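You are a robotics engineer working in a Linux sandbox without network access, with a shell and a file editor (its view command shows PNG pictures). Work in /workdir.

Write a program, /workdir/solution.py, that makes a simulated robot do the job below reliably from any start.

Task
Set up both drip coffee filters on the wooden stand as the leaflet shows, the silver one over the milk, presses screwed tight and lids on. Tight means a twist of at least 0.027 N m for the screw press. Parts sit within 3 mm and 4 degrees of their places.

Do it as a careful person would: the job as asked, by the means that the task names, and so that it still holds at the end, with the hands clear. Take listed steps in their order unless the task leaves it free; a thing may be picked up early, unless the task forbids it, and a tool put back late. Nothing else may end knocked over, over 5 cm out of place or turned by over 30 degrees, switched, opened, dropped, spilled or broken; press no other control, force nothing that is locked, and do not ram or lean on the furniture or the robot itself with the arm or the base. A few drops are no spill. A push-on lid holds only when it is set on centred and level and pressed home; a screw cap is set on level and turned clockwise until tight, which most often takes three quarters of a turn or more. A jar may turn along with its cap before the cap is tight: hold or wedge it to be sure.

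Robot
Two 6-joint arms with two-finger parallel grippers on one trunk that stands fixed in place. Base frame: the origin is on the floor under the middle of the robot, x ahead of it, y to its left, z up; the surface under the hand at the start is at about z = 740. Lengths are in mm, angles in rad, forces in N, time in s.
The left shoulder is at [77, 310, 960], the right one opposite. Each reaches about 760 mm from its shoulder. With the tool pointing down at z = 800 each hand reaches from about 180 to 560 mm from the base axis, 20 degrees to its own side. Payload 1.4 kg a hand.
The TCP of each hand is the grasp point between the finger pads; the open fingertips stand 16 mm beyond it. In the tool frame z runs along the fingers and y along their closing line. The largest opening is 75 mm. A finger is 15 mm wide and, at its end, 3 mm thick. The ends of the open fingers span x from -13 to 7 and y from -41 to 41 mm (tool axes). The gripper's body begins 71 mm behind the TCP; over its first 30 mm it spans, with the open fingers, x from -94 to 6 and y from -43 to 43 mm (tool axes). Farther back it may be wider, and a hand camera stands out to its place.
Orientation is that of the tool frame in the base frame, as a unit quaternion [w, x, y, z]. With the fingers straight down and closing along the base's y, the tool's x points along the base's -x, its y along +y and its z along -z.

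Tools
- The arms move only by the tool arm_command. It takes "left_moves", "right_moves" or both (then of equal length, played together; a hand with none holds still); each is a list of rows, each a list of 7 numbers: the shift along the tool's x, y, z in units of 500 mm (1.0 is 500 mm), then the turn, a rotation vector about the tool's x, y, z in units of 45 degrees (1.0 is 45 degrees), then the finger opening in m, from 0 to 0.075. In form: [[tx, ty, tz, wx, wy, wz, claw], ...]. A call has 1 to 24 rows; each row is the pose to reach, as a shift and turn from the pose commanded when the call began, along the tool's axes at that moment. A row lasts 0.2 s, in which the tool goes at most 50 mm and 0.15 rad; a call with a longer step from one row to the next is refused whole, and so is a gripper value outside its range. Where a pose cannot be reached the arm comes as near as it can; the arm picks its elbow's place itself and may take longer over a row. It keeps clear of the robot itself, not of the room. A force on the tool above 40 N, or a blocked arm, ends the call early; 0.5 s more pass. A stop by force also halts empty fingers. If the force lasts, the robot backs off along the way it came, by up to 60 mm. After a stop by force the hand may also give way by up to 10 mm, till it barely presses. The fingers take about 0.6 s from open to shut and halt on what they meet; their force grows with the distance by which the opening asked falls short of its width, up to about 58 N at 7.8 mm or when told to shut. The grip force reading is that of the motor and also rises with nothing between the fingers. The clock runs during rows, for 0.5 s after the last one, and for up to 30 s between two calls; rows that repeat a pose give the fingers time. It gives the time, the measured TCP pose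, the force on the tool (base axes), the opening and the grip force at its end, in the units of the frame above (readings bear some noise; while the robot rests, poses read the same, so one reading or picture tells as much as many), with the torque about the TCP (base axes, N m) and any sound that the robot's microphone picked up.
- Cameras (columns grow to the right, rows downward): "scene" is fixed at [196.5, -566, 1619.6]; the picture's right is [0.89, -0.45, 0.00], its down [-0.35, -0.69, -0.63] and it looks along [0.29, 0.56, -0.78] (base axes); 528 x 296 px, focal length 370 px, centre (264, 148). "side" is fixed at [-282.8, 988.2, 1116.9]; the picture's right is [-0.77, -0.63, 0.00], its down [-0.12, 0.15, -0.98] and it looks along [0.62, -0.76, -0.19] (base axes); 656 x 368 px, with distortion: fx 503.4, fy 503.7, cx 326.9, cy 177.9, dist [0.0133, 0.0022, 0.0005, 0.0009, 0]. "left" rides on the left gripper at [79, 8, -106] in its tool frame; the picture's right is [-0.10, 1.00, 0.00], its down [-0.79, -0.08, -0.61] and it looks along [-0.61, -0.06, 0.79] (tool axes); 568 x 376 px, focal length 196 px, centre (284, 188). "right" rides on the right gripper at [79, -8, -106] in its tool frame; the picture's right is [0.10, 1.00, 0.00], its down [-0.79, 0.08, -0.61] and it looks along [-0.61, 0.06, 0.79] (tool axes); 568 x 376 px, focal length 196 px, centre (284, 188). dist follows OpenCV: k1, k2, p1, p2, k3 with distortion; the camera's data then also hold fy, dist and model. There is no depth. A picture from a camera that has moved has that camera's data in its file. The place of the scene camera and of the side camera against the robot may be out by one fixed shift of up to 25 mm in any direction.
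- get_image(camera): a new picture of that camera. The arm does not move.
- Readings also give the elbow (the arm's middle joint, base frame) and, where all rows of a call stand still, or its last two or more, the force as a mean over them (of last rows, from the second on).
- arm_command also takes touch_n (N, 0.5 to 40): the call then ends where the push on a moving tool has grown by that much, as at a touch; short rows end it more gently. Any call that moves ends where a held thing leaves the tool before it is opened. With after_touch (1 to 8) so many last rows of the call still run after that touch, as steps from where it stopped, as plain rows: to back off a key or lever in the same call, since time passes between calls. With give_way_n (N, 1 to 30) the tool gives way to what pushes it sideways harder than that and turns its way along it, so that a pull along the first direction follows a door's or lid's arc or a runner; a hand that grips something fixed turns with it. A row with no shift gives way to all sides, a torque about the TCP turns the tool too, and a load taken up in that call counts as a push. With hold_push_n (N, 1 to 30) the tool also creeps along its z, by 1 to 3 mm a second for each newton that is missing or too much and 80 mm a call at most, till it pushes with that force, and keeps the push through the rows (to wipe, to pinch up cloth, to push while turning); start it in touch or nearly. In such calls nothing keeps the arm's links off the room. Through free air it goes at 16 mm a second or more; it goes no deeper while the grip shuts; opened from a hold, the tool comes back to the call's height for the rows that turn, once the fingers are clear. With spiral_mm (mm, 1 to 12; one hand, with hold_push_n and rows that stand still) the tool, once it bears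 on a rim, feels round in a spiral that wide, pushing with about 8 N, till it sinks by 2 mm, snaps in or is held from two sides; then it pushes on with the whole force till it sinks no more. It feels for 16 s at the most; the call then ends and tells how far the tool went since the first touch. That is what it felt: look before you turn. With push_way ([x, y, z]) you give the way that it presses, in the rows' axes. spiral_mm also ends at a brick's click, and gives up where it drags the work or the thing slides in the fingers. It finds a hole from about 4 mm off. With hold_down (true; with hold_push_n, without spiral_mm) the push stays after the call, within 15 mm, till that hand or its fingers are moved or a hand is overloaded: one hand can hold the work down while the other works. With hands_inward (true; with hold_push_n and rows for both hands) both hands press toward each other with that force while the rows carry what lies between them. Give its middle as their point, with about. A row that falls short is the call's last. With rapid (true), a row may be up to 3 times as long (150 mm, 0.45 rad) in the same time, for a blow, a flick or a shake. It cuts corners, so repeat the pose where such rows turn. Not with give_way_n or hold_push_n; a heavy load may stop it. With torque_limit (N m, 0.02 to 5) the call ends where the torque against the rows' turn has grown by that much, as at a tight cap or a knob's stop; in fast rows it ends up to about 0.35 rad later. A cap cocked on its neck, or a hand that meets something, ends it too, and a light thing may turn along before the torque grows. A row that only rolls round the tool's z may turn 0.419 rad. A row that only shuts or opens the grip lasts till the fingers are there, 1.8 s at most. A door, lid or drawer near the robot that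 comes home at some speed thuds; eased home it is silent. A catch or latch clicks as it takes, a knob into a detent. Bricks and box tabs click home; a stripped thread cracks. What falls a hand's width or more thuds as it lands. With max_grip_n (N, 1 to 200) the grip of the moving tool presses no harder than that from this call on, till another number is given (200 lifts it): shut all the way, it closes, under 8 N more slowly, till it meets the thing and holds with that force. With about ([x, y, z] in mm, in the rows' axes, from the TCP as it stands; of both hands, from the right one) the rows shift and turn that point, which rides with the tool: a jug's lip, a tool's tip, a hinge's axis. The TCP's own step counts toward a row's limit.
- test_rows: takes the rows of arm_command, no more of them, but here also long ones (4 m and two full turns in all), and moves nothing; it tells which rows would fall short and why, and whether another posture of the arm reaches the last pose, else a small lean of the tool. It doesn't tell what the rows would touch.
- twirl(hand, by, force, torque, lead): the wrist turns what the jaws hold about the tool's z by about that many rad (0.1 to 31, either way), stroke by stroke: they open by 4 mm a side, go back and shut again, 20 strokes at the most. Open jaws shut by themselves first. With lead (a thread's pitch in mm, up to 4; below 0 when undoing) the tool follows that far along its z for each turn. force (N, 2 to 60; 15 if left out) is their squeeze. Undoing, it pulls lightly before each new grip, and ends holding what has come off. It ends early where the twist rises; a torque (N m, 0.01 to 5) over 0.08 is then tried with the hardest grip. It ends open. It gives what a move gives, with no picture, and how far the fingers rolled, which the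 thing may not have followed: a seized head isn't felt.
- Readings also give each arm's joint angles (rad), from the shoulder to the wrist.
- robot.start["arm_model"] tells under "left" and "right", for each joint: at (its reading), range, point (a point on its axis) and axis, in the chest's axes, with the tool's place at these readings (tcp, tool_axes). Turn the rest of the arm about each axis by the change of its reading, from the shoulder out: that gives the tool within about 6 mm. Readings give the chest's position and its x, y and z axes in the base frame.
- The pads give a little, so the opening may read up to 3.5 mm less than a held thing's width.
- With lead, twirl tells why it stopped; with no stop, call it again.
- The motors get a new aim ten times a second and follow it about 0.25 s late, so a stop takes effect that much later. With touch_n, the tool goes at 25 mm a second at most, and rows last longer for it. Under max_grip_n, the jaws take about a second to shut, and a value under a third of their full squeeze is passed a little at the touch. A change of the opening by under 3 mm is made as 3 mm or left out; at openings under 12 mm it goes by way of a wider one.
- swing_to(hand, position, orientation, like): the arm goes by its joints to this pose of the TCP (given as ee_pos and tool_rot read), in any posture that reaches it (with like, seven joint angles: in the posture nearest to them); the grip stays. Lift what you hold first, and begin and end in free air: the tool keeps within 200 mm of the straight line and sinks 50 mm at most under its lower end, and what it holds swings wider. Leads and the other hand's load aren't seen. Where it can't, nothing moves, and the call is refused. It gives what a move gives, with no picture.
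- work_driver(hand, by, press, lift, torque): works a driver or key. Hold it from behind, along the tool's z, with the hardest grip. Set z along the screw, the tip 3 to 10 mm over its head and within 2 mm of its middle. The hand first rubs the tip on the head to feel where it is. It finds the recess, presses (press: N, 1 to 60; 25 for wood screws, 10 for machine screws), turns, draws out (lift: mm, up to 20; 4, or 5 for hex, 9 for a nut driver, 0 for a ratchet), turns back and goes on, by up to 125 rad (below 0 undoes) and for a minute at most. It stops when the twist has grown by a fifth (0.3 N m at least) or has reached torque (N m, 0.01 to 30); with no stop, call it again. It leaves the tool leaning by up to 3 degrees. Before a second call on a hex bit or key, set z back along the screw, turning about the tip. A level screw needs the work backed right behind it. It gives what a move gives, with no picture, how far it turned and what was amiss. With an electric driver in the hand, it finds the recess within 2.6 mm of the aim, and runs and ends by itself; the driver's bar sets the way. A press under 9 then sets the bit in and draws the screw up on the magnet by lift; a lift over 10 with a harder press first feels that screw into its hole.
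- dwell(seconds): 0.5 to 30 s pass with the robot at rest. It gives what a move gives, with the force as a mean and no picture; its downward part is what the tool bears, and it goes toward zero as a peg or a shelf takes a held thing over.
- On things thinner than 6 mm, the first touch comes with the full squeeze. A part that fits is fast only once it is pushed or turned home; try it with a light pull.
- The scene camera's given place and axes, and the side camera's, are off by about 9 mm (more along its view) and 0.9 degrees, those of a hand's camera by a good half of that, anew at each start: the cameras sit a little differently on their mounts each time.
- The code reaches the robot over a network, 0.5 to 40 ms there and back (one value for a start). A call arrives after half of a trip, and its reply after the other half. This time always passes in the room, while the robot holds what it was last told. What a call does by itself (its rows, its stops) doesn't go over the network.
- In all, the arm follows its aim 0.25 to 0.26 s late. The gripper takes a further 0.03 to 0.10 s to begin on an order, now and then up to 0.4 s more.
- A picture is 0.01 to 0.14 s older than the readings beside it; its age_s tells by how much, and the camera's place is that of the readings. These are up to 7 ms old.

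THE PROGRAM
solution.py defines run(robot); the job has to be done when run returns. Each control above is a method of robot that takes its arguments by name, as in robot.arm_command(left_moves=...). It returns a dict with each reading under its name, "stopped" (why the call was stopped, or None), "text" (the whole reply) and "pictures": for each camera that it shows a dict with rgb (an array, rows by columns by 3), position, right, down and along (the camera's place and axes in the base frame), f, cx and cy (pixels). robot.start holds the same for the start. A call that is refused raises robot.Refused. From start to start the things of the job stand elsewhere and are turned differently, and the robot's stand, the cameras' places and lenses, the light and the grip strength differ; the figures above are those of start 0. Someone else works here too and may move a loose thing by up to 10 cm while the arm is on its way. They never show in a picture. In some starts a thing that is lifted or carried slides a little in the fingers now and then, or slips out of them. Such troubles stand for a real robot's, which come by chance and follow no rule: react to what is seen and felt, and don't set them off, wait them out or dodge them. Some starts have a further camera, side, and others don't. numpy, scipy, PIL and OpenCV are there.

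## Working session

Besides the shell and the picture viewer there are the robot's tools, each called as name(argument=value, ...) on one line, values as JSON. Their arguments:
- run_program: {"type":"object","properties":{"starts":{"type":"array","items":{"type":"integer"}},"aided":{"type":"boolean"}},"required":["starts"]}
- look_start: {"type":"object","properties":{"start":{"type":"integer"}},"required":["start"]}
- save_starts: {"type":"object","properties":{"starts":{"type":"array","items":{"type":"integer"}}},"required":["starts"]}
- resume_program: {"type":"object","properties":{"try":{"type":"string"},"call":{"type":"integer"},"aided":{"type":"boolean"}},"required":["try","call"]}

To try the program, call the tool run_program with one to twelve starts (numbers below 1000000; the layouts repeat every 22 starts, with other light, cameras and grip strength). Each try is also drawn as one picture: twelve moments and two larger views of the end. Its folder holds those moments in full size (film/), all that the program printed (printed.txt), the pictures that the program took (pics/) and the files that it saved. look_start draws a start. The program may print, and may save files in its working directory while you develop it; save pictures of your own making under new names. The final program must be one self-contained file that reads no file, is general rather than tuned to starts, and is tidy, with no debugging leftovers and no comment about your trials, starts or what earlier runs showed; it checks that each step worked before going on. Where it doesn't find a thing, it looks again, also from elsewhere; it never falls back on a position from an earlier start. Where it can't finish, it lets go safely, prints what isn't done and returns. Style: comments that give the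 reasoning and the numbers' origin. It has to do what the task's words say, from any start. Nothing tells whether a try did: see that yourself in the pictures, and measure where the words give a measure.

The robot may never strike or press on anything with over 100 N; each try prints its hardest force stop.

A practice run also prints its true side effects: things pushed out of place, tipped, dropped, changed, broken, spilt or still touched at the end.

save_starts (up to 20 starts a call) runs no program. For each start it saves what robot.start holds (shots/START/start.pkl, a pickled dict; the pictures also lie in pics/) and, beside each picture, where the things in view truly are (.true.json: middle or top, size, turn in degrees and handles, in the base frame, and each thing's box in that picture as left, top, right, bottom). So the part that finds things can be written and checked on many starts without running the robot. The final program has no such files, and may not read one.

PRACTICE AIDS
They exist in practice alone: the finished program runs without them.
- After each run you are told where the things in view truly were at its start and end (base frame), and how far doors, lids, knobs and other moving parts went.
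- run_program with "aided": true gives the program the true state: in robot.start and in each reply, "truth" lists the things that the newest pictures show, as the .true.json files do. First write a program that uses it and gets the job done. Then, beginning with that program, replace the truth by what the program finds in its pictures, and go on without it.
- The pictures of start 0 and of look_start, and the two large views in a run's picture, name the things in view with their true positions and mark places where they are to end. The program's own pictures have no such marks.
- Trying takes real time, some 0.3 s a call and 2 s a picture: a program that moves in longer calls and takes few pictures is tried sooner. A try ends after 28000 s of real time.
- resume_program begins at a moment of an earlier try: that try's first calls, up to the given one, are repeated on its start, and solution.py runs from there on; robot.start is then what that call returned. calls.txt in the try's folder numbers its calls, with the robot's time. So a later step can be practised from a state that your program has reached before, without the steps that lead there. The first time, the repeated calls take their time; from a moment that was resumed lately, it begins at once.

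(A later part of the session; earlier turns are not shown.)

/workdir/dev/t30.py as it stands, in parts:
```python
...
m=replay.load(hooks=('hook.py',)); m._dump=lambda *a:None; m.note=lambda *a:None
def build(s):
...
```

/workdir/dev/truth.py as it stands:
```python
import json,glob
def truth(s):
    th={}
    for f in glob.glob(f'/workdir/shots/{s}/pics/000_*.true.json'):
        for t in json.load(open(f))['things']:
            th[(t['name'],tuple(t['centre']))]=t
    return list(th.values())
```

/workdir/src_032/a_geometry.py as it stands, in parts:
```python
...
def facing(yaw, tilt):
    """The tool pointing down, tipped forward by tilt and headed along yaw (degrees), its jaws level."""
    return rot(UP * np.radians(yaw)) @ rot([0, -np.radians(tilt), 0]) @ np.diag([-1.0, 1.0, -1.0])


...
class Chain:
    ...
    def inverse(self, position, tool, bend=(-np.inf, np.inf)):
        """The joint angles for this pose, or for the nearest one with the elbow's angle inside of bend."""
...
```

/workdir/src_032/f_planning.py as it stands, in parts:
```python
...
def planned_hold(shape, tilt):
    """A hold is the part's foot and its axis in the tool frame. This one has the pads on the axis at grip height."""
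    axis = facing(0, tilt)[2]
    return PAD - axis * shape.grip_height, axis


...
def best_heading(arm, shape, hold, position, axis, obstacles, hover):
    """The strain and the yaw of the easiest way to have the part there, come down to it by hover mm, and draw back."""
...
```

run_program(starts=[0,1,3,4,6,7,9,12,65], aided=true)

```text
start 0: the program ran to its end; ended at 1088 s after 613 calls; force stops 0; side effects: none; picture: runs/033_start0/film.png
truly, at the start (base frame, mm): wooden coffee stand middle [475.0, -27.0, 750.0], turned 171.0 degrees; glass of condensed milk middle [628.0, 272.0, 789.0], turned -165.0 degrees; silver filter saucer middle [542.0, -183.0, 756.0], turned 147.0 degrees; silver filter chamber middle [620.0, 400.0, 774.0], turned 61.0 degrees; silver filter lid middle [460.0, 390.0, 760.0], turned -117.0 degrees; empty coffee tumbler middle [649.0, -217.0, 789.0], turned -23.0 degrees; red filter saucer middle [490.0, 215.0, 756.0], turned -79.0 degrees; red filter chamber middle [571.0, -356.0, 774.0], turned 41.0 degrees; red filter lid middle [475.0, -347.0, 760.0], turned -55.0 degrees; screw press middle [666.0, 190.0, 764.0], turned -105.0 degrees; screw press middle [668.0, -314.0, 764.0], turned -29.0 degrees; coffee glass board middle [552.0, 293.0, 744.0], turned -79.0 degrees; blue washing trug middle [585.0, -567.0, 782.0], turned 180.0 degrees; yellow t-shirt middle [594.0, -570.0, 777.0], its own corners (two of the hem, then the upper outer ends) [[590.0, -491.0, 746.0], [598.0, -563.0, 746.0], [496.0, -619.0, 746.0], [671.0, -516.0, 746.0]], the middle of its top edge [571.0, -654.0, 750.0], 21% lying open; drip filter board middle [572.0, -312.0, 744.0], turned -90.0 degrees
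truly, at the end (base frame, mm): wooden coffee stand middle [475.0, -27.0, 750.0], turned 171.0 degrees; glass of condensed milk middle [416.0, -18.0, 792.0], turned 155.0 degrees; silver filter saucer middle [416.0, -17.0, 835.0], turned 168.0 degrees; silver filter chamber middle [416.0, -17.0, 861.0], turned 9.0 degrees; silver filter lid middle [460.0, 390.0, 760.0], turned -117.0 degrees; empty coffee tumbler middle [535.0, -36.0, 792.0], turned -2.0 degrees; red filter saucer middle [536.0, -36.0, 835.0], turned -107.0 degrees; red filter chamber middle [536.0, -35.0, 861.0], turned 80.0 degrees; red filter lid middle [475.0, -347.0, 760.0], turned -55.0 degrees; screw press middle [666.0, 190.0, 764.0], turned -105.0 degrees; screw press middle [277.0, -182.0, 753.0], turned -167.0 degrees; coffee glass board middle [552.0, 293.0, 744.0], turned -79.0 degrees; blue washing trug middle [585.0, -567.0, 782.0], turned 180.0 degrees; yellow t-shirt middle [594.0, -570.0, 777.0], its own corners (two of the hem, then the upper outer ends) [[590.0, -491.0, 746.0], [598.0, -563.0, 746.0], [496.0, -619.0, 746.0], [671.0, -516.0, 746.0]], the middle of its top edge [571.0, -654.0, 750.0], 21% lying open; drip filter board middle [572.0, -312.0, 744.0], turned -90.0 degrees
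lay red filter's press
Setback: the red filter's press wasn't found.
Setback: the red filter's press wasn't found.
Setback: the red filter's press wasn't found.
todo ["red filter's press", "silver filter's press", "red filter's lid", "silver filter's lid"]

start 1: the program ran to its end; ended at 1348 s after 778 calls; force stops 0; side effects: none; picture: runs/033_start1/film.png
truly, at the start (base frame, mm): wooden coffee stand middle [457.0, 56.0, 750.0], turned 55.0 degrees; glass of condensed milk middle [665.0, 315.0, 789.0], turned -163.0 degrees; silver filter saucer middle [439.0, -211.0, 754.0], turned -140.0 degrees; silver filter chamber middle [622.0, 427.0, 774.0], turned -179.0 degrees; silver filter lid middle [540.0, 275.0, 760.0], turned -120.0 degrees; empty coffee tumbler middle [649.0, -263.0, 789.0], turned -65.0 degrees; red filter saucer middle [439.0, 311.0, 754.0], turned 10.0 degrees; red filter chamber middle [565.0, -172.0, 774.0], turned 42.0 degrees; red filter lid middle [481.0, -345.0, 760.0], turned 149.0 degrees; screw press middle [491.0, 439.0, 764.0], turned -171.0 degrees; screw press middle [649.0, -174.0, 764.0], turned 69.0 degrees; blue washing trug middle [585.0, -517.0, 782.0], turned 180.0 degrees; yellow t-shirt middle [594.0, -520.0, 777.0], its own corners (two of the hem, then the upper outer ends) [[590.0, -441.0, 746.0], [598.0, -513.0, 746.0], [496.0, -569.0, 746.0], [671.0, -466.0, 746.0]], the middle of its top edge [571.0, -604.0, 750.0], 21% lying open; coffee glass board middle [572.0, 350.0, 744.0], turned -90.0 degrees; drip filter board middle [572.0, -262.0, 744.0], turned -90.0 degrees
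truly, at the end (base frame, mm): wooden coffee stand middle [457.0, 56.0, 750.0], turned 55.0 degrees; glass of condensed milk middle [492.0, 104.0, 792.0], turned 169.0 degrees; silver filter saucer middle [491.0, 105.0, 835.0], turned -105.0 degrees; silver filter chamber middle [491.0, 104.0, 861.0], turned 123.0 degrees; silver filter lid middle [491.0, 105.0, 894.0], turned -143.0 degrees; empty coffee tumbler middle [422.0, 5.0, 792.0], turned -30.0 degrees; red filter saucer middle [423.0, 7.0, 835.0], turned -30.0 degrees; red filter chamber middle [423.0, 6.0, 861.0], turned 53.0 degrees; red filter lid middle [422.0, 6.0, 894.0], turned -154.0 degrees; screw press middle [491.0, 104.0, 868.0], turned 120.0 degrees; screw press middle [423.0, 6.0, 868.0], turned 83.0 degrees; blue washing trug middle [585.0, -517.0, 782.0], turned 180.0 degrees; yellow t-shirt middle [594.0, -520.0, 777.0], its own corners (two of the hem, then the upper outer ends) [[590.0, -441.0, 746.0], [598.0, -513.0, 746.0], [496.0, -569.0, 746.0], [671.0, -466.0, 746.0]], the middle of its top edge [571.0, -604.0, 750.0], 21% lying open; coffee glass board middle [572.0, 350.0, 744.0], turned -90.0 degrees; drip filter board middle [572.0, -262.0, 744.0], turned -90.0 degrees
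lay red filter's press
hook trouble the red filter's press isn't where it was
todo []

start 3: the program ran to its end; ended at 2642 s after 1451 calls; force stops 0; side effects: none; picture: runs/033_start3/film.png
truly, at the start (base frame, mm): wooden coffee stand middle [489.0, 55.0, 750.0], turned -167.0 degrees; glass of condensed milk middle [665.0, 300.0, 789.0], turned -163.0 degrees; silver filter saucer middle [522.0, -145.0, 756.0], turned -18.0 degrees; silver filter chamber middle [599.0, 476.0, 772.0], turned -127.0 degrees; silver filter lid middle [448.0, 462.0, 759.0], turned 69.0 degrees; empty coffee tumbler middle [710.0, -179.0, 787.0], turned -104.0 degrees; red filter saucer middle [453.0, 335.0, 756.0], turned 148.0 degrees; red filter chamber middle [666.0, -342.0, 774.0], turned 90.0 degrees; red filter lid middle [560.0, -257.0, 760.0], turned -118.0 degrees; screw press middle [655.0, 385.0, 764.0], turned -78.0 degrees; screw press middle [647.0, -261.0, 764.0], turned -100.0 degrees; yellow t-shirt middle [594.0, -520.0, 777.0], its own corners (two of the hem, then the upper outer ends) [[590.0, -441.0, 746.0], [598.0, -513.0, 746.0], [496.0, -569.0, 746.0], [671.0, -466.0, 746.0]], the middle of its top edge [571.0, -604.0, 750.0], 21% lying open; blue washing trug middle [585.0, -517.0, 782.0], turned 180.0 degrees; drip filter board middle [572.0, -262.0, 744.0], turned -90.0 degrees; coffee glass board middle [561.0, 337.0, 744.0], turned -93.0 degrees
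truly, at the end (base frame, mm): wooden coffee stand middle [489.0, 55.0, 750.0], turned -167.0 degrees; glass of condensed milk middle [549.0, 69.0, 792.0], turned 171.0 degrees; silver filter saucer middle [549.0, 69.0, 835.0], turned 1.0 degrees; silver filter chamber middle [549.0, 68.0, 861.0], turned -169.0 degrees; silver filter lid middle [448.0, 462.0, 759.0], turned 69.0 degrees; empty coffee tumbler middle [431.0, 40.0, 792.0], turned -70.0 degrees; red filter saucer middle [432.0, 40.0, 835.0], turned 110.0 degrees; red filter chamber middle [433.0, 41.0, 861.0], turned 157.0 degrees; red filter lid middle [560.0, -257.0, 760.0], turned -118.0 degrees; screw press middle [306.0, 195.0, 753.0], turned -42.0 degrees; screw press middle [647.0, -261.0, 764.0], turned -100.0 degrees; blue washing trug middle [585.0, -517.0, 782.0], turned 180.0 degrees; yellow t-shirt middle [594.0, -520.0, 777.0], its own corners (two of the hem, then the upper outer ends) [[590.0, -441.0, 746.0], [598.0, -513.0, 746.0], [496.0, -569.0, 746.0], [671.0, -466.0, 746.0]], the middle of its top edge [571.0, -604.0, 750.0], 21% lying open; coffee glass board middle [561.0, 337.0, 744.0], turned -93.0 degrees; drip filter board middle [572.0, -262.0, 744.0], turned -90.0 degrees; green cane press frame middle [437.0, 412.0, 595.0], turned -90.0 degrees
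lay silver filter's press
Setback: the red filter's glass isn't where it was.
Setback: the fingers didn't come to the silver filter's press.
Setback: the fingers didn't come to the silver filter's press.
Setback: the silver filter's press wasn't found.
Setback: the fingers didn't come to the silver filter's press.
Setback: the fingers didn't come to the silver filter's press.
Setback: the fingers didn't come to the silver filter's press.
Setback: the fingers didn't come to the silver filter's press.
todo ["silver filter's press", "red filter's press", "silver filter's lid", "red filter's lid"]

start 4: the program ran to its end; ended at 1767 s after 1016 calls; force stops 0; side effects: none; picture: runs/033_start4/film.png
truly, at the start (base frame, mm): wooden coffee stand middle [558.0, -4.0, 750.0], turned 56.0 degrees; glass of condensed milk middle [576.0, 218.0, 789.0], turned 36.0 degrees; silver filter saucer middle [497.0, -247.0, 756.0], turned -90.0 degrees; silver filter chamber middle [647.0, 399.0, 774.0], turned -90.0 degrees; silver filter lid middle [454.0, 416.0, 760.0], turned -38.0 degrees; empty coffee tumbler middle [714.0, -212.0, 786.0], turned 147.0 degrees; red filter saucer middle [440.0, 213.0, 756.0], turned -112.0 degrees; red filter chamber middle [707.0, -378.0, 772.0], turned -117.0 degrees; red filter lid middle [453.0, -356.0, 760.0], turned 67.0 degrees; screw press middle [442.0, 298.0, 764.0], turned 97.0 degrees; screw press middle [561.0, -397.0, 764.0], turned 92.0 degrees; drip filter board middle [572.0, -312.0, 744.0], turned -90.0 degrees; coffee glass board middle [558.0, 303.0, 744.0], turned -94.0 degrees
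truly, at the end (base frame, mm): wooden coffee stand middle [558.0, -4.0, 750.0], turned 56.0 degrees; glass of condensed milk middle [590.0, 47.0, 792.0], turned 18.0 degrees; silver filter saucer middle [591.0, 46.0, 835.0], turned -53.0 degrees; silver filter chamber middle [591.0, 47.0, 861.0], turned -107.0 degrees; silver filter lid middle [590.0, 47.0, 894.0], turned -81.0 degrees; empty coffee tumbler middle [523.0, -52.0, 792.0], turned 165.0 degrees; red filter saucer middle [525.0, -53.0, 835.0], turned 137.0 degrees; red filter chamber middle [524.0, -53.0, 861.0], turned 176.0 degrees; red filter lid middle [525.0, -53.0, 894.0], turned 105.0 degrees; screw press middle [591.0, 47.0, 868.0], turned 92.0 degrees; screw press middle [524.0, -53.0, 868.0], turned 146.0 degrees; blue washing trug middle [585.0, -567.0, 782.0], turned 180.0 degrees; yellow t-shirt middle [594.0, -570.0, 777.0], its own corners (two of the hem, then the upper outer ends) [[590.0, -491.0, 746.0], [598.0, -563.0, 746.0], [496.0, -619.0, 746.0], [671.0, -515.0, 746.0]], the middle of its top edge [571.0, -654.0, 750.0], 21% lying open; coffee glass board middle [558.0, 303.0, 744.0], turned -94.0 degrees; drip filter board middle [572.0, -312.0, 744.0], turned -90.0 degrees
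lay red filter's press
Setback: the red filter's press isn't where it was.
todo []

start 6: the program ran to its end; ended at 1078 s after 615 calls; force stops 0; side effects: none; picture: runs/033_start6/film.png
truly, at the start (base frame, mm): wooden coffee stand middle [508.0, 31.0, 750.0], turned 89.0 degrees; glass of condensed milk middle [672.0, 309.0, 789.0], turned 43.0 degrees; silver filter saucer middle [472.0, -151.0, 756.0], turned -169.0 degrees; silver filter chamber middle [479.0, 389.0, 774.0], turned 93.0 degrees; silver filter lid middle [494.0, 473.0, 760.0], turned 69.0 degrees; empty coffee tumbler middle [581.0, -220.0, 789.0], turned -118.0 degrees; red filter saucer middle [479.0, 291.0, 756.0], turned 6.0 degrees; red filter chamber middle [665.0, -294.0, 774.0], turned -19.0 degrees; red filter lid middle [442.0, -293.0, 760.0], turned 3.0 degrees; screw press middle [574.0, 400.0, 764.0], turned 97.0 degrees; screw press middle [543.0, -345.0, 764.0], turned 140.0 degrees; yellow t-shirt middle [594.0, -520.0, 777.0], its own corners (two of the hem, then the upper outer ends) [[590.0, -441.0, 746.0], [598.0, -513.0, 746.0], [496.0, -569.0, 746.0], [671.0, -466.0, 746.0]], the middle of its top edge [571.0, -604.0, 750.0], 21% lying open; blue washing trug middle [585.0, -517.0, 782.0], turned 180.0 degrees; coffee glass board middle [572.0, 350.0, 744.0], turned -90.0 degrees; drip filter board middle [557.0, -257.0, 744.0], turned -91.0 degrees
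truly, at the end (base frame, mm): wooden coffee stand middle [508.0, 31.0, 750.0], turned 89.0 degrees; glass of condensed milk middle [510.0, 92.0, 792.0], turned 14.0 degrees; silver filter saucer middle [512.0, 92.0, 835.0], turned -155.0 degrees; silver filter chamber middle [513.0, 92.0, 861.0], turned 55.0 degrees; silver filter lid middle [494.0, 473.0, 760.0], turned 69.0 degrees; empty coffee tumbler middle [508.0, -28.0, 792.0], turned -95.0 degrees; red filter saucer middle [509.0, -28.0, 835.0], turned -30.0 degrees; red filter chamber middle [510.0, -28.0, 861.0], turned 16.0 degrees; red filter lid middle [442.0, -293.0, 760.0], turned 3.0 degrees; screw press middle [574.0, 400.0, 764.0], turned 97.0 degrees; screw press middle [334.0, -159.0, 753.0], turned 159.0 degrees; blue washing trug middle [585.0, -517.0, 782.0], turned 180.0 degrees; yellow t-shirt middle [594.0, -520.0, 777.0], its own corners (two of the hem, then the upper outer ends) [[590.0, -441.0, 746.0], [598.0, -513.0, 746.0], [496.0, -569.0, 746.0], [671.0, -466.0, 746.0]], the middle of its top edge [571.0, -604.0, 750.0], 21% lying open; coffee glass board middle [572.0, 350.0, 744.0], turned -90.0 degrees; drip filter board middle [557.0, -257.0, 744.0], turned -91.0 degrees
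lay red filter's press
Setback: the silver filter's press wasn't found.
Setback: the silver filter's press wasn't found.
Setback: the silver filter's press wasn't found.
todo ["silver filter's press", "red filter's press", "silver filter's lid", "red filter's lid"]

start 7: the program ran to its end; ended at 1296 s after 772 calls; force stops 0; side effects: none; picture: runs/033_start7/film.png
truly, at the start (base frame, mm): wooden coffee stand middle [462.0, 29.0, 750.0], turned 15.0 degrees; glass of condensed milk middle [653.0, 175.0, 789.0], turned -87.0 degrees; silver filter saucer middle [509.0, -185.0, 756.0], turned 128.0 degrees; silver filter chamber middle [554.0, 179.0, 774.0], turned -179.0 degrees; silver filter lid middle [530.0, 346.0, 760.0], turned 24.0 degrees; empty coffee tumbler middle [622.0, -223.0, 789.0], turned -173.0 degrees; red filter saucer middle [457.0, 221.0, 756.0], turned 67.0 degrees; red filter chamber middle [653.0, -335.0, 774.0], turned -60.0 degrees; red filter lid middle [513.0, -401.0, 760.0], turned 84.0 degrees; screw press middle [440.0, 410.0, 763.0], turned 47.0 degrees; screw press middle [504.0, -310.0, 764.0], turned -48.0 degrees; coffee glass board middle [560.0, 272.0, 744.0], turned -90.0 degrees; blue washing trug middle [585.0, -567.0, 782.0], turned 180.0 degrees; yellow t-shirt middle [594.0, -570.0, 777.0], its own corners (two of the hem, then the upper outer ends) [[590.0, -491.0, 746.0], [598.0, -563.0, 746.0], [496.0, -619.0, 746.0], [671.0, -516.0, 746.0]], the middle of its top edge [571.0, -654.0, 750.0], 21% lying open; drip filter board middle [572.0, -312.0, 744.0], turned -90.0 degrees
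truly, at the end (base frame, mm): wooden coffee stand middle [462.0, 29.0, 750.0], turned 15.0 degrees; glass of condensed milk middle [521.0, 45.0, 792.0], turned -106.0 degrees; silver filter saucer middle [520.0, 46.0, 835.0], turned 142.0 degrees; silver filter chamber middle [519.0, 46.0, 861.0], turned 157.0 degrees; silver filter lid middle [520.0, 45.0, 894.0], turned -12.0 degrees; empty coffee tumbler middle [405.0, 13.0, 792.0], turned -141.0 degrees; red filter saucer middle [405.0, 12.0, 835.0], turned -5.0 degrees; red filter chamber middle [405.0, 12.0, 861.0], turned -38.0 degrees; red filter lid middle [406.0, 11.0, 894.0], turned 139.0 degrees; screw press middle [519.0, 46.0, 868.0], turned -5.0 degrees; screw press middle [405.0, 12.0, 868.0], turned -30.0 degrees; blue washing trug middle [585.0, -567.0, 782.0], turned 180.0 degrees; yellow t-shirt middle [594.0, -570.0, 777.0], its own corners (two of the hem, then the upper outer ends) [[590.0, -491.0, 746.0], [598.0, -563.0, 746.0], [496.0, -619.0, 746.0], [671.0, -516.0, 746.0]], the middle of its top edge [571.0, -654.0, 750.0], 21% lying open; drip filter board middle [572.0, -312.0, 744.0], turned -90.0 degrees; coffee glass board middle [560.0, 272.0, 744.0], turned -90.0 degrees
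lay red filter's saucer
hook trouble the left arm was stopped: stopped in row 6 (left hand): the arm was blocked; the commanded pose is now the measured one
todo []

start 9: the program ran to its end; ended at 1584 s after 988 calls; force stops 0; side effects: none; picture: runs/033_start9/film.png
truly, at the start (base frame, mm): wooden coffee stand middle [488.0, 7.0, 750.0], turned 168.0 degrees; glass of condensed milk middle [651.0, 180.0, 789.0], turned 138.0 degrees; silver filter saucer middle [468.0, -173.0, 756.0], turned 50.0 degrees; silver filter chamber middle [665.0, 295.0, 774.0], turned 165.0 degrees; silver filter lid middle [500.0, 358.0, 760.0], turned -57.0 degrees; empty coffee tumbler middle [558.0, -366.0, 789.0], turned -112.0 degrees; red filter saucer middle [478.0, 224.0, 756.0], turned -48.0 degrees; red filter chamber middle [676.0, -361.0, 774.0], turned 132.0 degrees; red filter lid middle [452.0, -327.0, 760.0], turned 87.0 degrees; screw press middle [615.0, 389.0, 764.0], turned -154.0 degrees; screw press middle [582.0, -281.0, 764.0], turned 180.0 degrees; yellow t-shirt middle [594.0, -570.0, 777.0], its own corners (two of the hem, then the upper outer ends) [[590.0, -491.0, 746.0], [598.0, -563.0, 746.0], [496.0, -619.0, 746.0], [671.0, -516.0, 746.0]], the middle of its top edge [571.0, -654.0, 750.0], 21% lying open; blue washing trug middle [585.0, -567.0, 782.0], turned 180.0 degrees; coffee glass board middle [569.0, 277.0, 744.0], turned -87.0 degrees; drip filter board middle [560.0, -282.0, 744.0], turned -89.0 degrees
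truly, at the end (base frame, mm): wooden coffee stand middle [488.0, 7.0, 750.0], turned 168.0 degrees; glass of condensed milk middle [431.0, 18.0, 792.0], turned 111.0 degrees; silver filter saucer middle [430.0, 20.0, 835.0], turned 66.0 degrees; silver filter chamber middle [429.0, 20.0, 861.0], turned 108.0 degrees; silver filter lid middle [429.0, 21.0, 894.0], turned -103.0 degrees; empty coffee tumbler middle [546.0, -6.0, 792.0], turned -75.0 degrees; red filter saucer middle [548.0, -5.0, 835.0], turned 172.0 degrees; red filter chamber middle [547.0, -6.0, 861.0], turned 168.0 degrees; red filter lid middle [547.0, -5.0, 894.0], turned 124.0 degrees; screw press middle [429.0, 20.0, 868.0], turned 140.0 degrees; screw press middle [547.0, -6.0, 868.0], turned -157.0 degrees; blue washing trug middle [585.0, -567.0, 782.0], turned 180.0 degrees; yellow t-shirt middle [594.0, -570.0, 777.0], its own corners (two of the hem, then the upper outer ends) [[590.0, -491.0, 746.0], [598.0, -563.0, 746.0], [496.0, -619.0, 746.0], [671.0, -516.0, 746.0]], the middle of its top edge [571.0, -654.0, 750.0], 21% lying open; drip filter board middle [560.0, -282.0, 744.0], turned -89.0 degrees; coffee glass board middle [569.0, 277.0, 744.0], turned -87.0 degrees
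lay red filter's saucer
Setback: the red filter's press isn't where it was.
todo []

start 12: the program ran to its end; ended at 1239 s after 639 calls; force stops 0; side effects: none; picture: runs/033_start12/film.png
truly, at the start (base frame, mm): wooden coffee stand middle [527.0, -26.0, 750.0], turned 156.0 degrees; glass of condensed milk middle [633.0, 173.0, 789.0], turned 143.0 degrees; silver filter saucer middle [523.0, -211.0, 756.0], turned 78.0 degrees; silver filter chamber middle [637.0, 298.0, 774.0], turned 173.0 degrees; silver filter lid middle [520.0, 397.0, 760.0], turned 26.0 degrees; empty coffee tumbler middle [709.0, -298.0, 787.0], turned 145.0 degrees; red filter saucer middle [478.0, 181.0, 756.0], turned -78.0 degrees; red filter chamber middle [603.0, -401.0, 774.0], turned 161.0 degrees; red filter lid middle [451.0, -384.0, 760.0], turned 91.0 degrees; screw press middle [462.0, 297.0, 764.0], turned -127.0 degrees; screw press middle [504.0, -310.0, 764.0], turned -142.0 degrees; blue washing trug middle [585.0, -567.0, 782.0], turned 180.0 degrees; yellow t-shirt middle [594.0, -570.0, 777.0], its own corners (two of the hem, then the upper outer ends) [[590.0, -491.0, 746.0], [598.0, -563.0, 746.0], [496.0, -619.0, 746.0], [671.0, -516.0, 746.0]], the middle of its top edge [571.0, -654.0, 750.0], 21% lying open; coffee glass board middle [556.0, 290.0, 744.0], turned -98.0 degrees; drip filter board middle [572.0, -312.0, 744.0], turned -90.0 degrees
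truly, at the end (base frame, mm): wooden coffee stand middle [527.0, -26.0, 750.0], turned 156.0 degrees; glass of condensed milk middle [633.0, 173.0, 789.0], turned 143.0 degrees; silver filter saucer middle [523.0, -211.0, 756.0], turned 78.0 degrees; silver filter chamber middle [637.0, 298.0, 774.0], turned 173.0 degrees; silver filter lid middle [520.0, 397.0, 760.0], turned 26.0 degrees; empty coffee tumbler middle [793.0, -329.0, 781.0], turned 136.0 degrees; red filter saucer middle [478.0, 181.0, 756.0], turned -78.0 degrees; red filter chamber middle [603.0, -401.0, 774.0], turned 161.0 degrees; red filter lid middle [451.0, -384.0, 760.0], turned 91.0 degrees; screw press middle [462.0, 297.0, 764.0], turned -127.0 degrees; screw press middle [302.0, -193.0, 753.0], turned -103.0 degrees; coffee glass board middle [556.0, 290.0, 744.0], turned -98.0 degrees; blue washing trug middle [585.0, -567.0, 782.0], turned 180.0 degrees; yellow t-shirt middle [594.0, -570.0, 777.0], its own corners (two of the hem, then the upper outer ends) [[590.0, -491.0, 746.0], [598.0, -563.0, 746.0], [496.0, -619.0, 746.0], [671.0, -516.0, 746.0]], the middle of its top edge [571.0, -654.0, 750.0], 21% lying open; drip filter board middle [572.0, -312.0, 744.0], turned -90.0 degrees
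lay red filter's press
Setback: the red filter's glass isn't where it was.
Setback: no hand can bring the red filter's glass to its seat.
Setback: no hand can bring the red filter's glass to its seat.
Setback: no hand can bring the red filter's glass to its seat.
Setback: no hand can bring the red filter's glass to its seat.
Setback: no hand can bring the red filter's glass to its seat.
Setback: no hand can bring the red filter's glass to its seat.
Setback: no hand can bring the red filter's glass to its seat.
Setback: no hand can bring the red filter's glass to its seat.
Setback: no hand can bring the red filter's glass to its seat.
Setback: no hand can bring the red filter's glass to its seat.
todo ["red filter's glass", "silver filter's glass", "red filter's saucer", "silver filter's saucer", "red filter's chamber", "silver filter's chamber", "red filter's press", "silver filter's press", "red filter's lid", "silver filter's lid"]

start 65: the program ran to its end; ended at 1191 s after 685 calls; force stops 0; side effects: none; picture: runs/033_start65/film.png
truly, at the start (base frame, mm): wooden coffee stand middle [519.0, 14.0, 750.0], turned 27.0 degrees; glass of condensed milk middle [582.0, 182.0, 789.0], turned -116.0 degrees; silver filter saucer middle [514.0, -218.0, 756.0], turned 70.0 degrees; silver filter chamber middle [581.0, 392.0, 774.0], turned 129.0 degrees; silver filter lid middle [454.0, 388.0, 760.0], turned 152.0 degrees; empty coffee tumbler middle [715.0, -187.0, 786.0], turned 60.0 degrees; red filter saucer middle [483.0, 261.0, 756.0], turned 156.0 degrees; red filter chamber middle [651.0, -336.0, 774.0], turned 166.0 degrees; red filter lid middle [466.0, -366.0, 760.0], turned -112.0 degrees; screw press middle [605.0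, 283.0, 764.0], turned 35.0 degrees; screw press middle [572.0, -312.0, 764.0], turned -90.0 degrees; coffee glass board middle [542.0, 286.0, 744.0], turned -92.0 degrees; blue washing trug middle [585.0, -567.0, 782.0], turned 180.0 degrees; yellow t-shirt middle [594.0, -570.0, 777.0], its own corners (two of the hem, then the upper outer ends) [[590.0, -491.0, 746.0], [598.0, -563.0, 746.0], [496.0, -619.0, 746.0], [671.0, -516.0, 746.0]], the middle of its top edge [571.0, -654.0, 750.0], 21% lying open; drip filter board middle [572.0, -312.0, 744.0], turned -90.0 degrees
truly, at the end (base frame, mm): wooden coffee stand middle [519.0, 14.0, 750.0], turned 27.0 degrees; glass of condensed milk middle [573.0, 42.0, 792.0], turned -131.0 degrees; silver filter saucer middle [575.0, 42.0, 835.0], turned 94.0 degrees; silver filter chamber middle [575.0, 42.0, 861.0], turned 91.0 degrees; silver filter lid middle [454.0, 388.0, 760.0], turned 152.0 degrees; empty coffee tumbler middle [465.0, -13.0, 792.0], turned -113.0 degrees; red filter saucer middle [467.0, -14.0, 835.0], turned 122.0 degrees; red filter chamber middle [467.0, -13.0, 861.0], turned -155.0 degrees; red filter lid middle [466.0, -366.0, 760.0], turned -112.0 degrees; screw press middle [334.0, 159.0, 753.0], turned 15.0 degrees; screw press middle [572.0, -312.0, 764.0], turned -90.0 degrees; coffee glass board middle [542.0, 286.0, 744.0], turned -92.0 degrees; blue washing trug middle [585.0, -567.0, 782.0], turned 180.0 degrees; yellow t-shirt middle [594.0, -570.0, 777.0], its own corners (two of the hem, then the upper outer ends) [[590.0, -491.0, 746.0], [598.0, -563.0, 746.0], [496.0, -619.0, 746.0], [671.0, -516.0, 746.0]], the middle of its top edge [571.0, -654.0, 750.0], 21% lying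 open; drip filter board middle [572.0, -312.0, 744.0], turned -90.0 degrees
lay silver filter's press
Setback: the left arm was stopped: stopped in row 6 (left hand): the held thing left the tool; the commanded pose is now the measured one.
Setback: no hand can turn the silver filter's press the right way up.
Setback: the silver filter's press wasn't found.
Setback: no hand can turn the silver filter's press the right way up.
Setback: the silver filter's press wasn't found.
todo ["silver filter's press", "red filter's press", "silver filter's lid", "red filter's lid"]
```

```bash
cd /workdir; cat dev/lg.sh; grep -n -E "LAY|SETBACK|pool|plan|spot|sight|stand" runs/033_start12/log.txt | cut -c1-200 | head -50
```

```text
#!/bin/bash
# lg.sh run_start from [to]  : compact log
awk -v a=${2:-0} -v b=${3:-9999} '$1+0>=a && $1+0<=b' /workdir/runs/$1/log.txt | grep -v " route [01] \| width \| pool " | sed -e 's/ trim \[[^]]*\]//' -e 's/pad(ahead,side,h) //' -e 's/\[ */[/g; s/ *\]/]/g; s/  */ /g' -e "s/filter's //g" | cut -c1-${W:-130}
3:46 62s pool saucer [0.7, 0.63, 0.32, 0.26] [-0.48, 0.7]
4:46 62s pool lid [0.74, 0.65, 0.24, 0.21] [-0.29, 0.87]
5:46 62s pool chamber [0.7, 0.61, 0.42, 0.28] [-0.6, 0.55]
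6:46 62s pool press [0.57, 0.54, 0.17, 0.15] [-311.27, 300.26]
7:46 62s pool glass [0.48, 0.44, 0.15, 0.12] [0.17, -0.2]
9:46 62s spot 60 None
10:46 62s spot 8.7 (array([ 288.5, -188.5,  776. ]), array([ 0.7, -0.7, -0.2]))
11:46 62s LAY red filter's press right 55 -1.4363789978679888 (array([ 288.5, -188.5,  776. ]), array([ 0.7, -0.7, -0.2]))
13:48 88s sight a0.89 [ 1.8 -1.6  0.1] t0/0 trim [ 0.9  0.6 -0.3  0.3 -0.4 -0.4]
14:50 90s sight a0.90 [ 2.1 -1.8 -0.1] t0/0 trim [ 2.4  1.2 -1.2  1.2 -0.8 -2.1]
15:52 92s sight a0.91 [ 2.4 -1.9 -0.2] t0/0 trim [ 0.1 -0.1 -1.7  2.4  1.1 -1.5]
22:108 173s stand 0.85
23:108 173s pool saucer [0.73, 0.64, 0.33, 0.29] [-0.49, 0.7]
24:108 173s pool lid [0.77, 0.76, 0.23, 0.2] [0.87, -0.28]
25:108 173s pool chamber [0.71, 0.71, 0.42, 0.3] [0.55, -0.59]
26:108 173s pool press [0.58, 0.35, 0.29, 0.29] [299.55, 0.0]
27:108 173s pool glass [0.5, 0.42, 0.26, 0.22] [0.17, -0.13]
29:108 173s plan red filter's glass [(12.5, 'right', 65), (2.9, 'right', 70), (0.5, 'right', 35)]
30:108 173s spot 20 None
31:108 173s spot 20 None
32:108 173s spot 8.3 (array([360.,  40., 740.]), array([0., 0., 1.]))
34:110 208s sight a0.22 [-81.5  28.1   7.7] t14/0 trim [12.9  8.3  0.3  6.4 -3.5  1.5]
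35:110 208s SETBACK the red filter's glass isn't where it was
37:155 270s stand 0.85
38:155 270s pool saucer [0.74, 0.65, 0.33, 0.28] [-0.49, 0.7]
39:155 270s pool lid [0.77, 0.77, 0.2, 0.18] [0.87, -0.27]
40:155 270s pool chamber [0.72, 0.71, 0.42, 0.29] [0.55, -0.61]
41:155 270s pool press [0.59, 0.3, 0.23, 0.23] [299.5, 0.0]
42:155 270s pool glass [0.5, 0.26, 0.22, 0.21] [0.17, 0.0]
44:155 270s plan red filter's glass [(inf, 'left', 10), (inf, 'right', 10), (0.5, 'right', 35)]
45:155 270s SETBACK no hand can bring the red filter's glass to its seat
46:199 359s stand 0.86
47:199 359s pool saucer [0.74, 0.65, 0.33, 0.3] [-0.49, 0.71]
48:199 359s pool lid [0.77, 0.77, 0.22, 0.2] [0.87, -0.28]
49:199 359s pool chamber [0.72, 0.7, 0.42, 0.28] [0.55, -0.58]
50:199 359s pool press [0.58, 0.35, 0.26, 0.24] [299.72, 0.0]
51:199 359s pool glass [0.5, 0.23, 0.27, 0.2] [0.15, 0.0]
53:199 359s plan red filter's glass [(inf, 'left', 10), (inf, 'right', 10), (0.5, 'right', 35)]
54:199 359s SETBACK no hand can bring the red filter's glass to its seat
55:243 447s stand 0.85
56:243 447s pool saucer [0.74, 0.64, 0.33, 0.29] [-0.48, 0.7]
57:243 447s pool lid [0.78, 0.76, 0.22, 0.19] [0.87, -0.28]
58:243 447s pool chamber [0.71, 0.71, 0.42, 0.29] [0.55, -0.62]
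59:243 447s pool press [0.58, 0.28, 0.24, 0.24] [299.62]
60:243 447s pool glass [0.5, 0.22, 0.2, 0.2] [0.15, 0.0]
61:287 534s pool press [0.6, 0.33, 0.22, 0.22] [299.61, 0.0]
63:287 534s plan red filter's glass [(inf, 'left', 10), (inf, 'right', 10), (0.5, 'right', 35)]
64:287 534s SETBACK no hand can bring the red filter's glass to its seat
65:331 623s stand 0.86
66:331 623s pool saucer [0.73, 0.65, 0.33, 0.28] [-0.49, 0.71]
```

View /workdir/runs/033_start12/film.png

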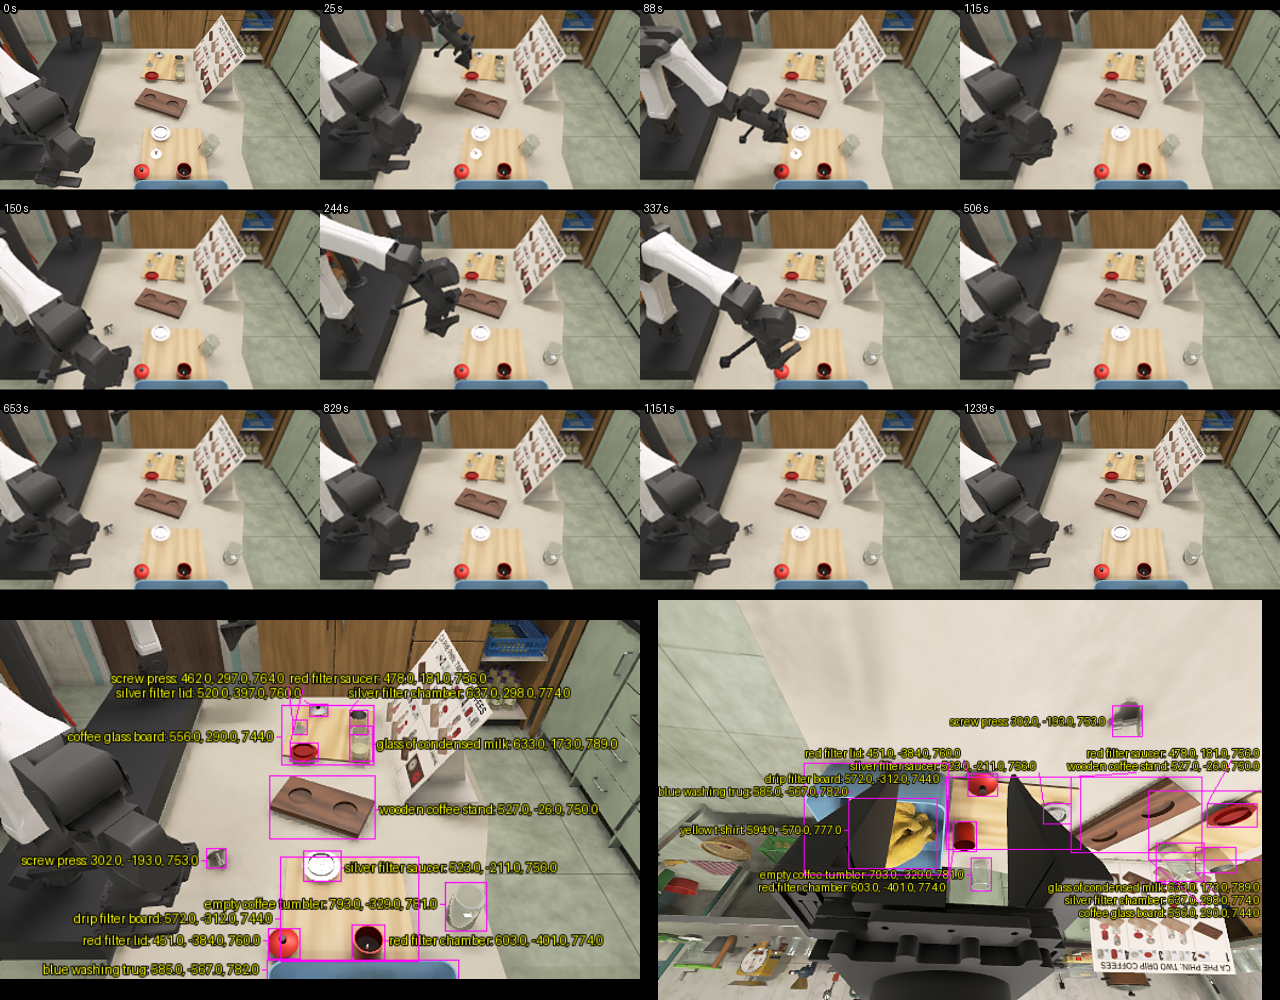

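```bash
cd /workdir; cat > dev/t67.py <<'EOF'
"""how far out can each part be taken"""
import sys,time; sys.path.insert(0,'/workdir/dev')
from t30 import *
J=build(12); arm=J.arms[1]
print(arm.chain.points[0], arm.chain.low, arm.chain.high)
for k in (1,3,5,7,9):
    p=J.parts[k]; o=[p.shape.name]
    for t in (45,50,55,60,65,70,75,80):
        best=None
        for r in range(600,800,5):
            c,y=m.best_heading(arm,p.shape,m.planned_hold(p.shape,t),np.array([60+r,-310,740.]),m.UP,[],20)
            if np.isfinite(c): best=(r,round(c))
        o.append((t,best))
    print(*o,flush=True)
for t in (50,60,70,80,90):
    for z in (770,800):
        o=[]
        for r in range(600,820,5):
            q=arm.inverse(np.array([60+r,-310,z]),m.facing(0,t))
            o.append((r,q[2]))
        print(t,z,[max([r for r,e in o if e>lim],default=0) for lim in (0.45,0.35,0.25,0.15)],min(e for r,e in o).round(2))
EOF
timeout 550 python dev/t67.py; grep -h -B1 "isn't where it was" runs/02[4-9]_*/log.txt runs/03[0-3]_*/log.txt | grep sight | cut -c1-70 | head -60
```

```text
[  59.9 -300.   919. ] [-2.6 -1.5  0.  -1.5  0.  -2.1] [3.  2.1 3.1 1.5 3.1 2.1]
glass (45, (670, 16)) (50, (690, 17)) (55, (710, 20)) (60, (725, 21)) (65, (740, 23)) (70, (750, 38)) (75, None) (80, None)
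saucer (45, (675, 18)) (50, (695, 20)) (55, (710, 45)) (60, None) (65, None) (70, None) (75, None) (80, None)
chamber (45, (675, 18)) (50, (690, 16)) (55, (710, 20)) (60, (725, 32)) (65, None) (70, None) (75, None) (80, None)
press (45, (675, 18)) (50, (695, 19)) (55, (710, 21)) (60, (725, 47)) (65, None) (70, None) (75, None) (80, None)
lid (45, (675, 18)) (50, (695, 19)) (55, (710, 30)) (60, None) (65, None) (70, None) (75, None) (80, None)
50 770 [685, 690, 690, 815] 0.24
50 800 [685, 690, 690, 815] 0.24
60 770 [715, 720, 720, 815] 0.24
60 800 [715, 720, 720, 815] 0.24
70 770 [735, 740, 740, 815] 0.24
70 800 [740, 740, 745, 815] 0.24
80 770 [750, 750, 750, 815] 0.24
80 800 [755, 755, 755, 815] 0.24
90 770 [750, 750, 755, 815] 0.24
90 800 [760, 760, 760, 815] 0.24
751 1029s sight a0.15 [-34.1 -42.1   0.9] t0/0 trim [-12.8   1.5   1.3
217 323s sight a0.28 [ 27.7 -18.7   1.1] t0/13 trim [-34.3  -5.6  -2. 
280 426s sight a0.30 [ 6.4 -2.1  1.6] t0/18 trim [  4.  -10.   -4.5  -
413 639s sight a0.33 [11.  -5.6  0.9] t0/0 trim [-15.5  -3.8  -3.5  -4
476 742s sight a0.34 [10.2 -6.8 -1.2] t0/7 trim [-17.2  -4.2  -3.2  -5
539 844s sight a0.32 [11.3 -7.   0.8] t0/0 trim [-17.   -2.4  -1.8  -5
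599 943s sight a0.27 [-0.1 -0.9 -5.5] t0/19 trim [-5.  -6.8  0.4 -2.7 
662 1044s sight a0.33 [11.  -7.3  0.8] t0/0 trim [-16.4  -3.2  -1.5  -
176 255s sight a0.13 [-52.7  -3.7  -0.5] t0/0 trim [11.9 -4.  -6.4 -7.
576 880s sight a0.17 [-10.1  65.6  -0.3] t0/0 trim [-7.  -5.4 -2.4 -4.
68 111s sight a0.27 [35.6 50.7  4.8] t13/0 trim [-5.6  1.6 -1.1 -0.8 -
71 114s sight a0.12 [ 94.2 -25.7   0. ] t0/0 trim [12.5 -0.5 -0.9  1.6
689 941s sight a0.07 [ -8.1 -79.5  -0.1] t0/0 trim [-7.4 -4.5 -7.8 -5.
171 236s sight a0.16 [-21.7  93.6   0.8] t0/0 trim [ 1.1  2.5  2.7 -0.
47 87s sight a0.23 [29.5 42.4  0.7] t0/0 trim [-13.1   1.3  -1.1  -1.1
143 272s sight a0.37 [-10.1   4.4  -0.5] t90/90 trim [-0.4  3.7  1.1 -
108 215s sight a0.17 [-31.5 -85.9   1.6] t88/89 trim [0.6 2.1 2.  6.9 
176 346s sight a0.29 [-0.6  6.9  0.6] t88/90 trim [ 4.   0.7  2.   0.5
719 1357s sight a0.21 [-1.8  3.4  1.9] t0/0 trim [ 2.9  1.8 -0.7 -1.5 
97 143s sight a0.19 [-34.  -13.1   1.5] t0/0 trim [12.8  3.4  3.3  4.9
1064 1892s sight a0.17 [-53.1  80.1   0.6] t1/0 trim [-6.  -0.6  6.1 -
174 298s sight a0.26 [-75.2  -4.3   1.5] t0/0 trim [-1.5  6.5  3.3  3.
1291 2016s sight a0.45 ? trim [ 5.8 -2.1  4.   2.  -3.3  1.4]
  File "solution.py", line 1356, in sight
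110 208s sight a0.22 [-81.5  28.1   7.7] t14/0 trim [12.9  8.3  0.3  6
248 449s sight a0.13 [68.9 46.8 -1. ] t1/0 trim [ 5.1 -1.3 -5.6 -4.2 -
644 1106s sight a0.07 [ 93.2 -33.9  -0.4] t1/0 trim [ 2.9 -1.6  1.  -2
338 534s sight a0.16 [-30.3 -42.9   0.9] t0/0 trim [-7.8  0.8 -0.8  3.
```

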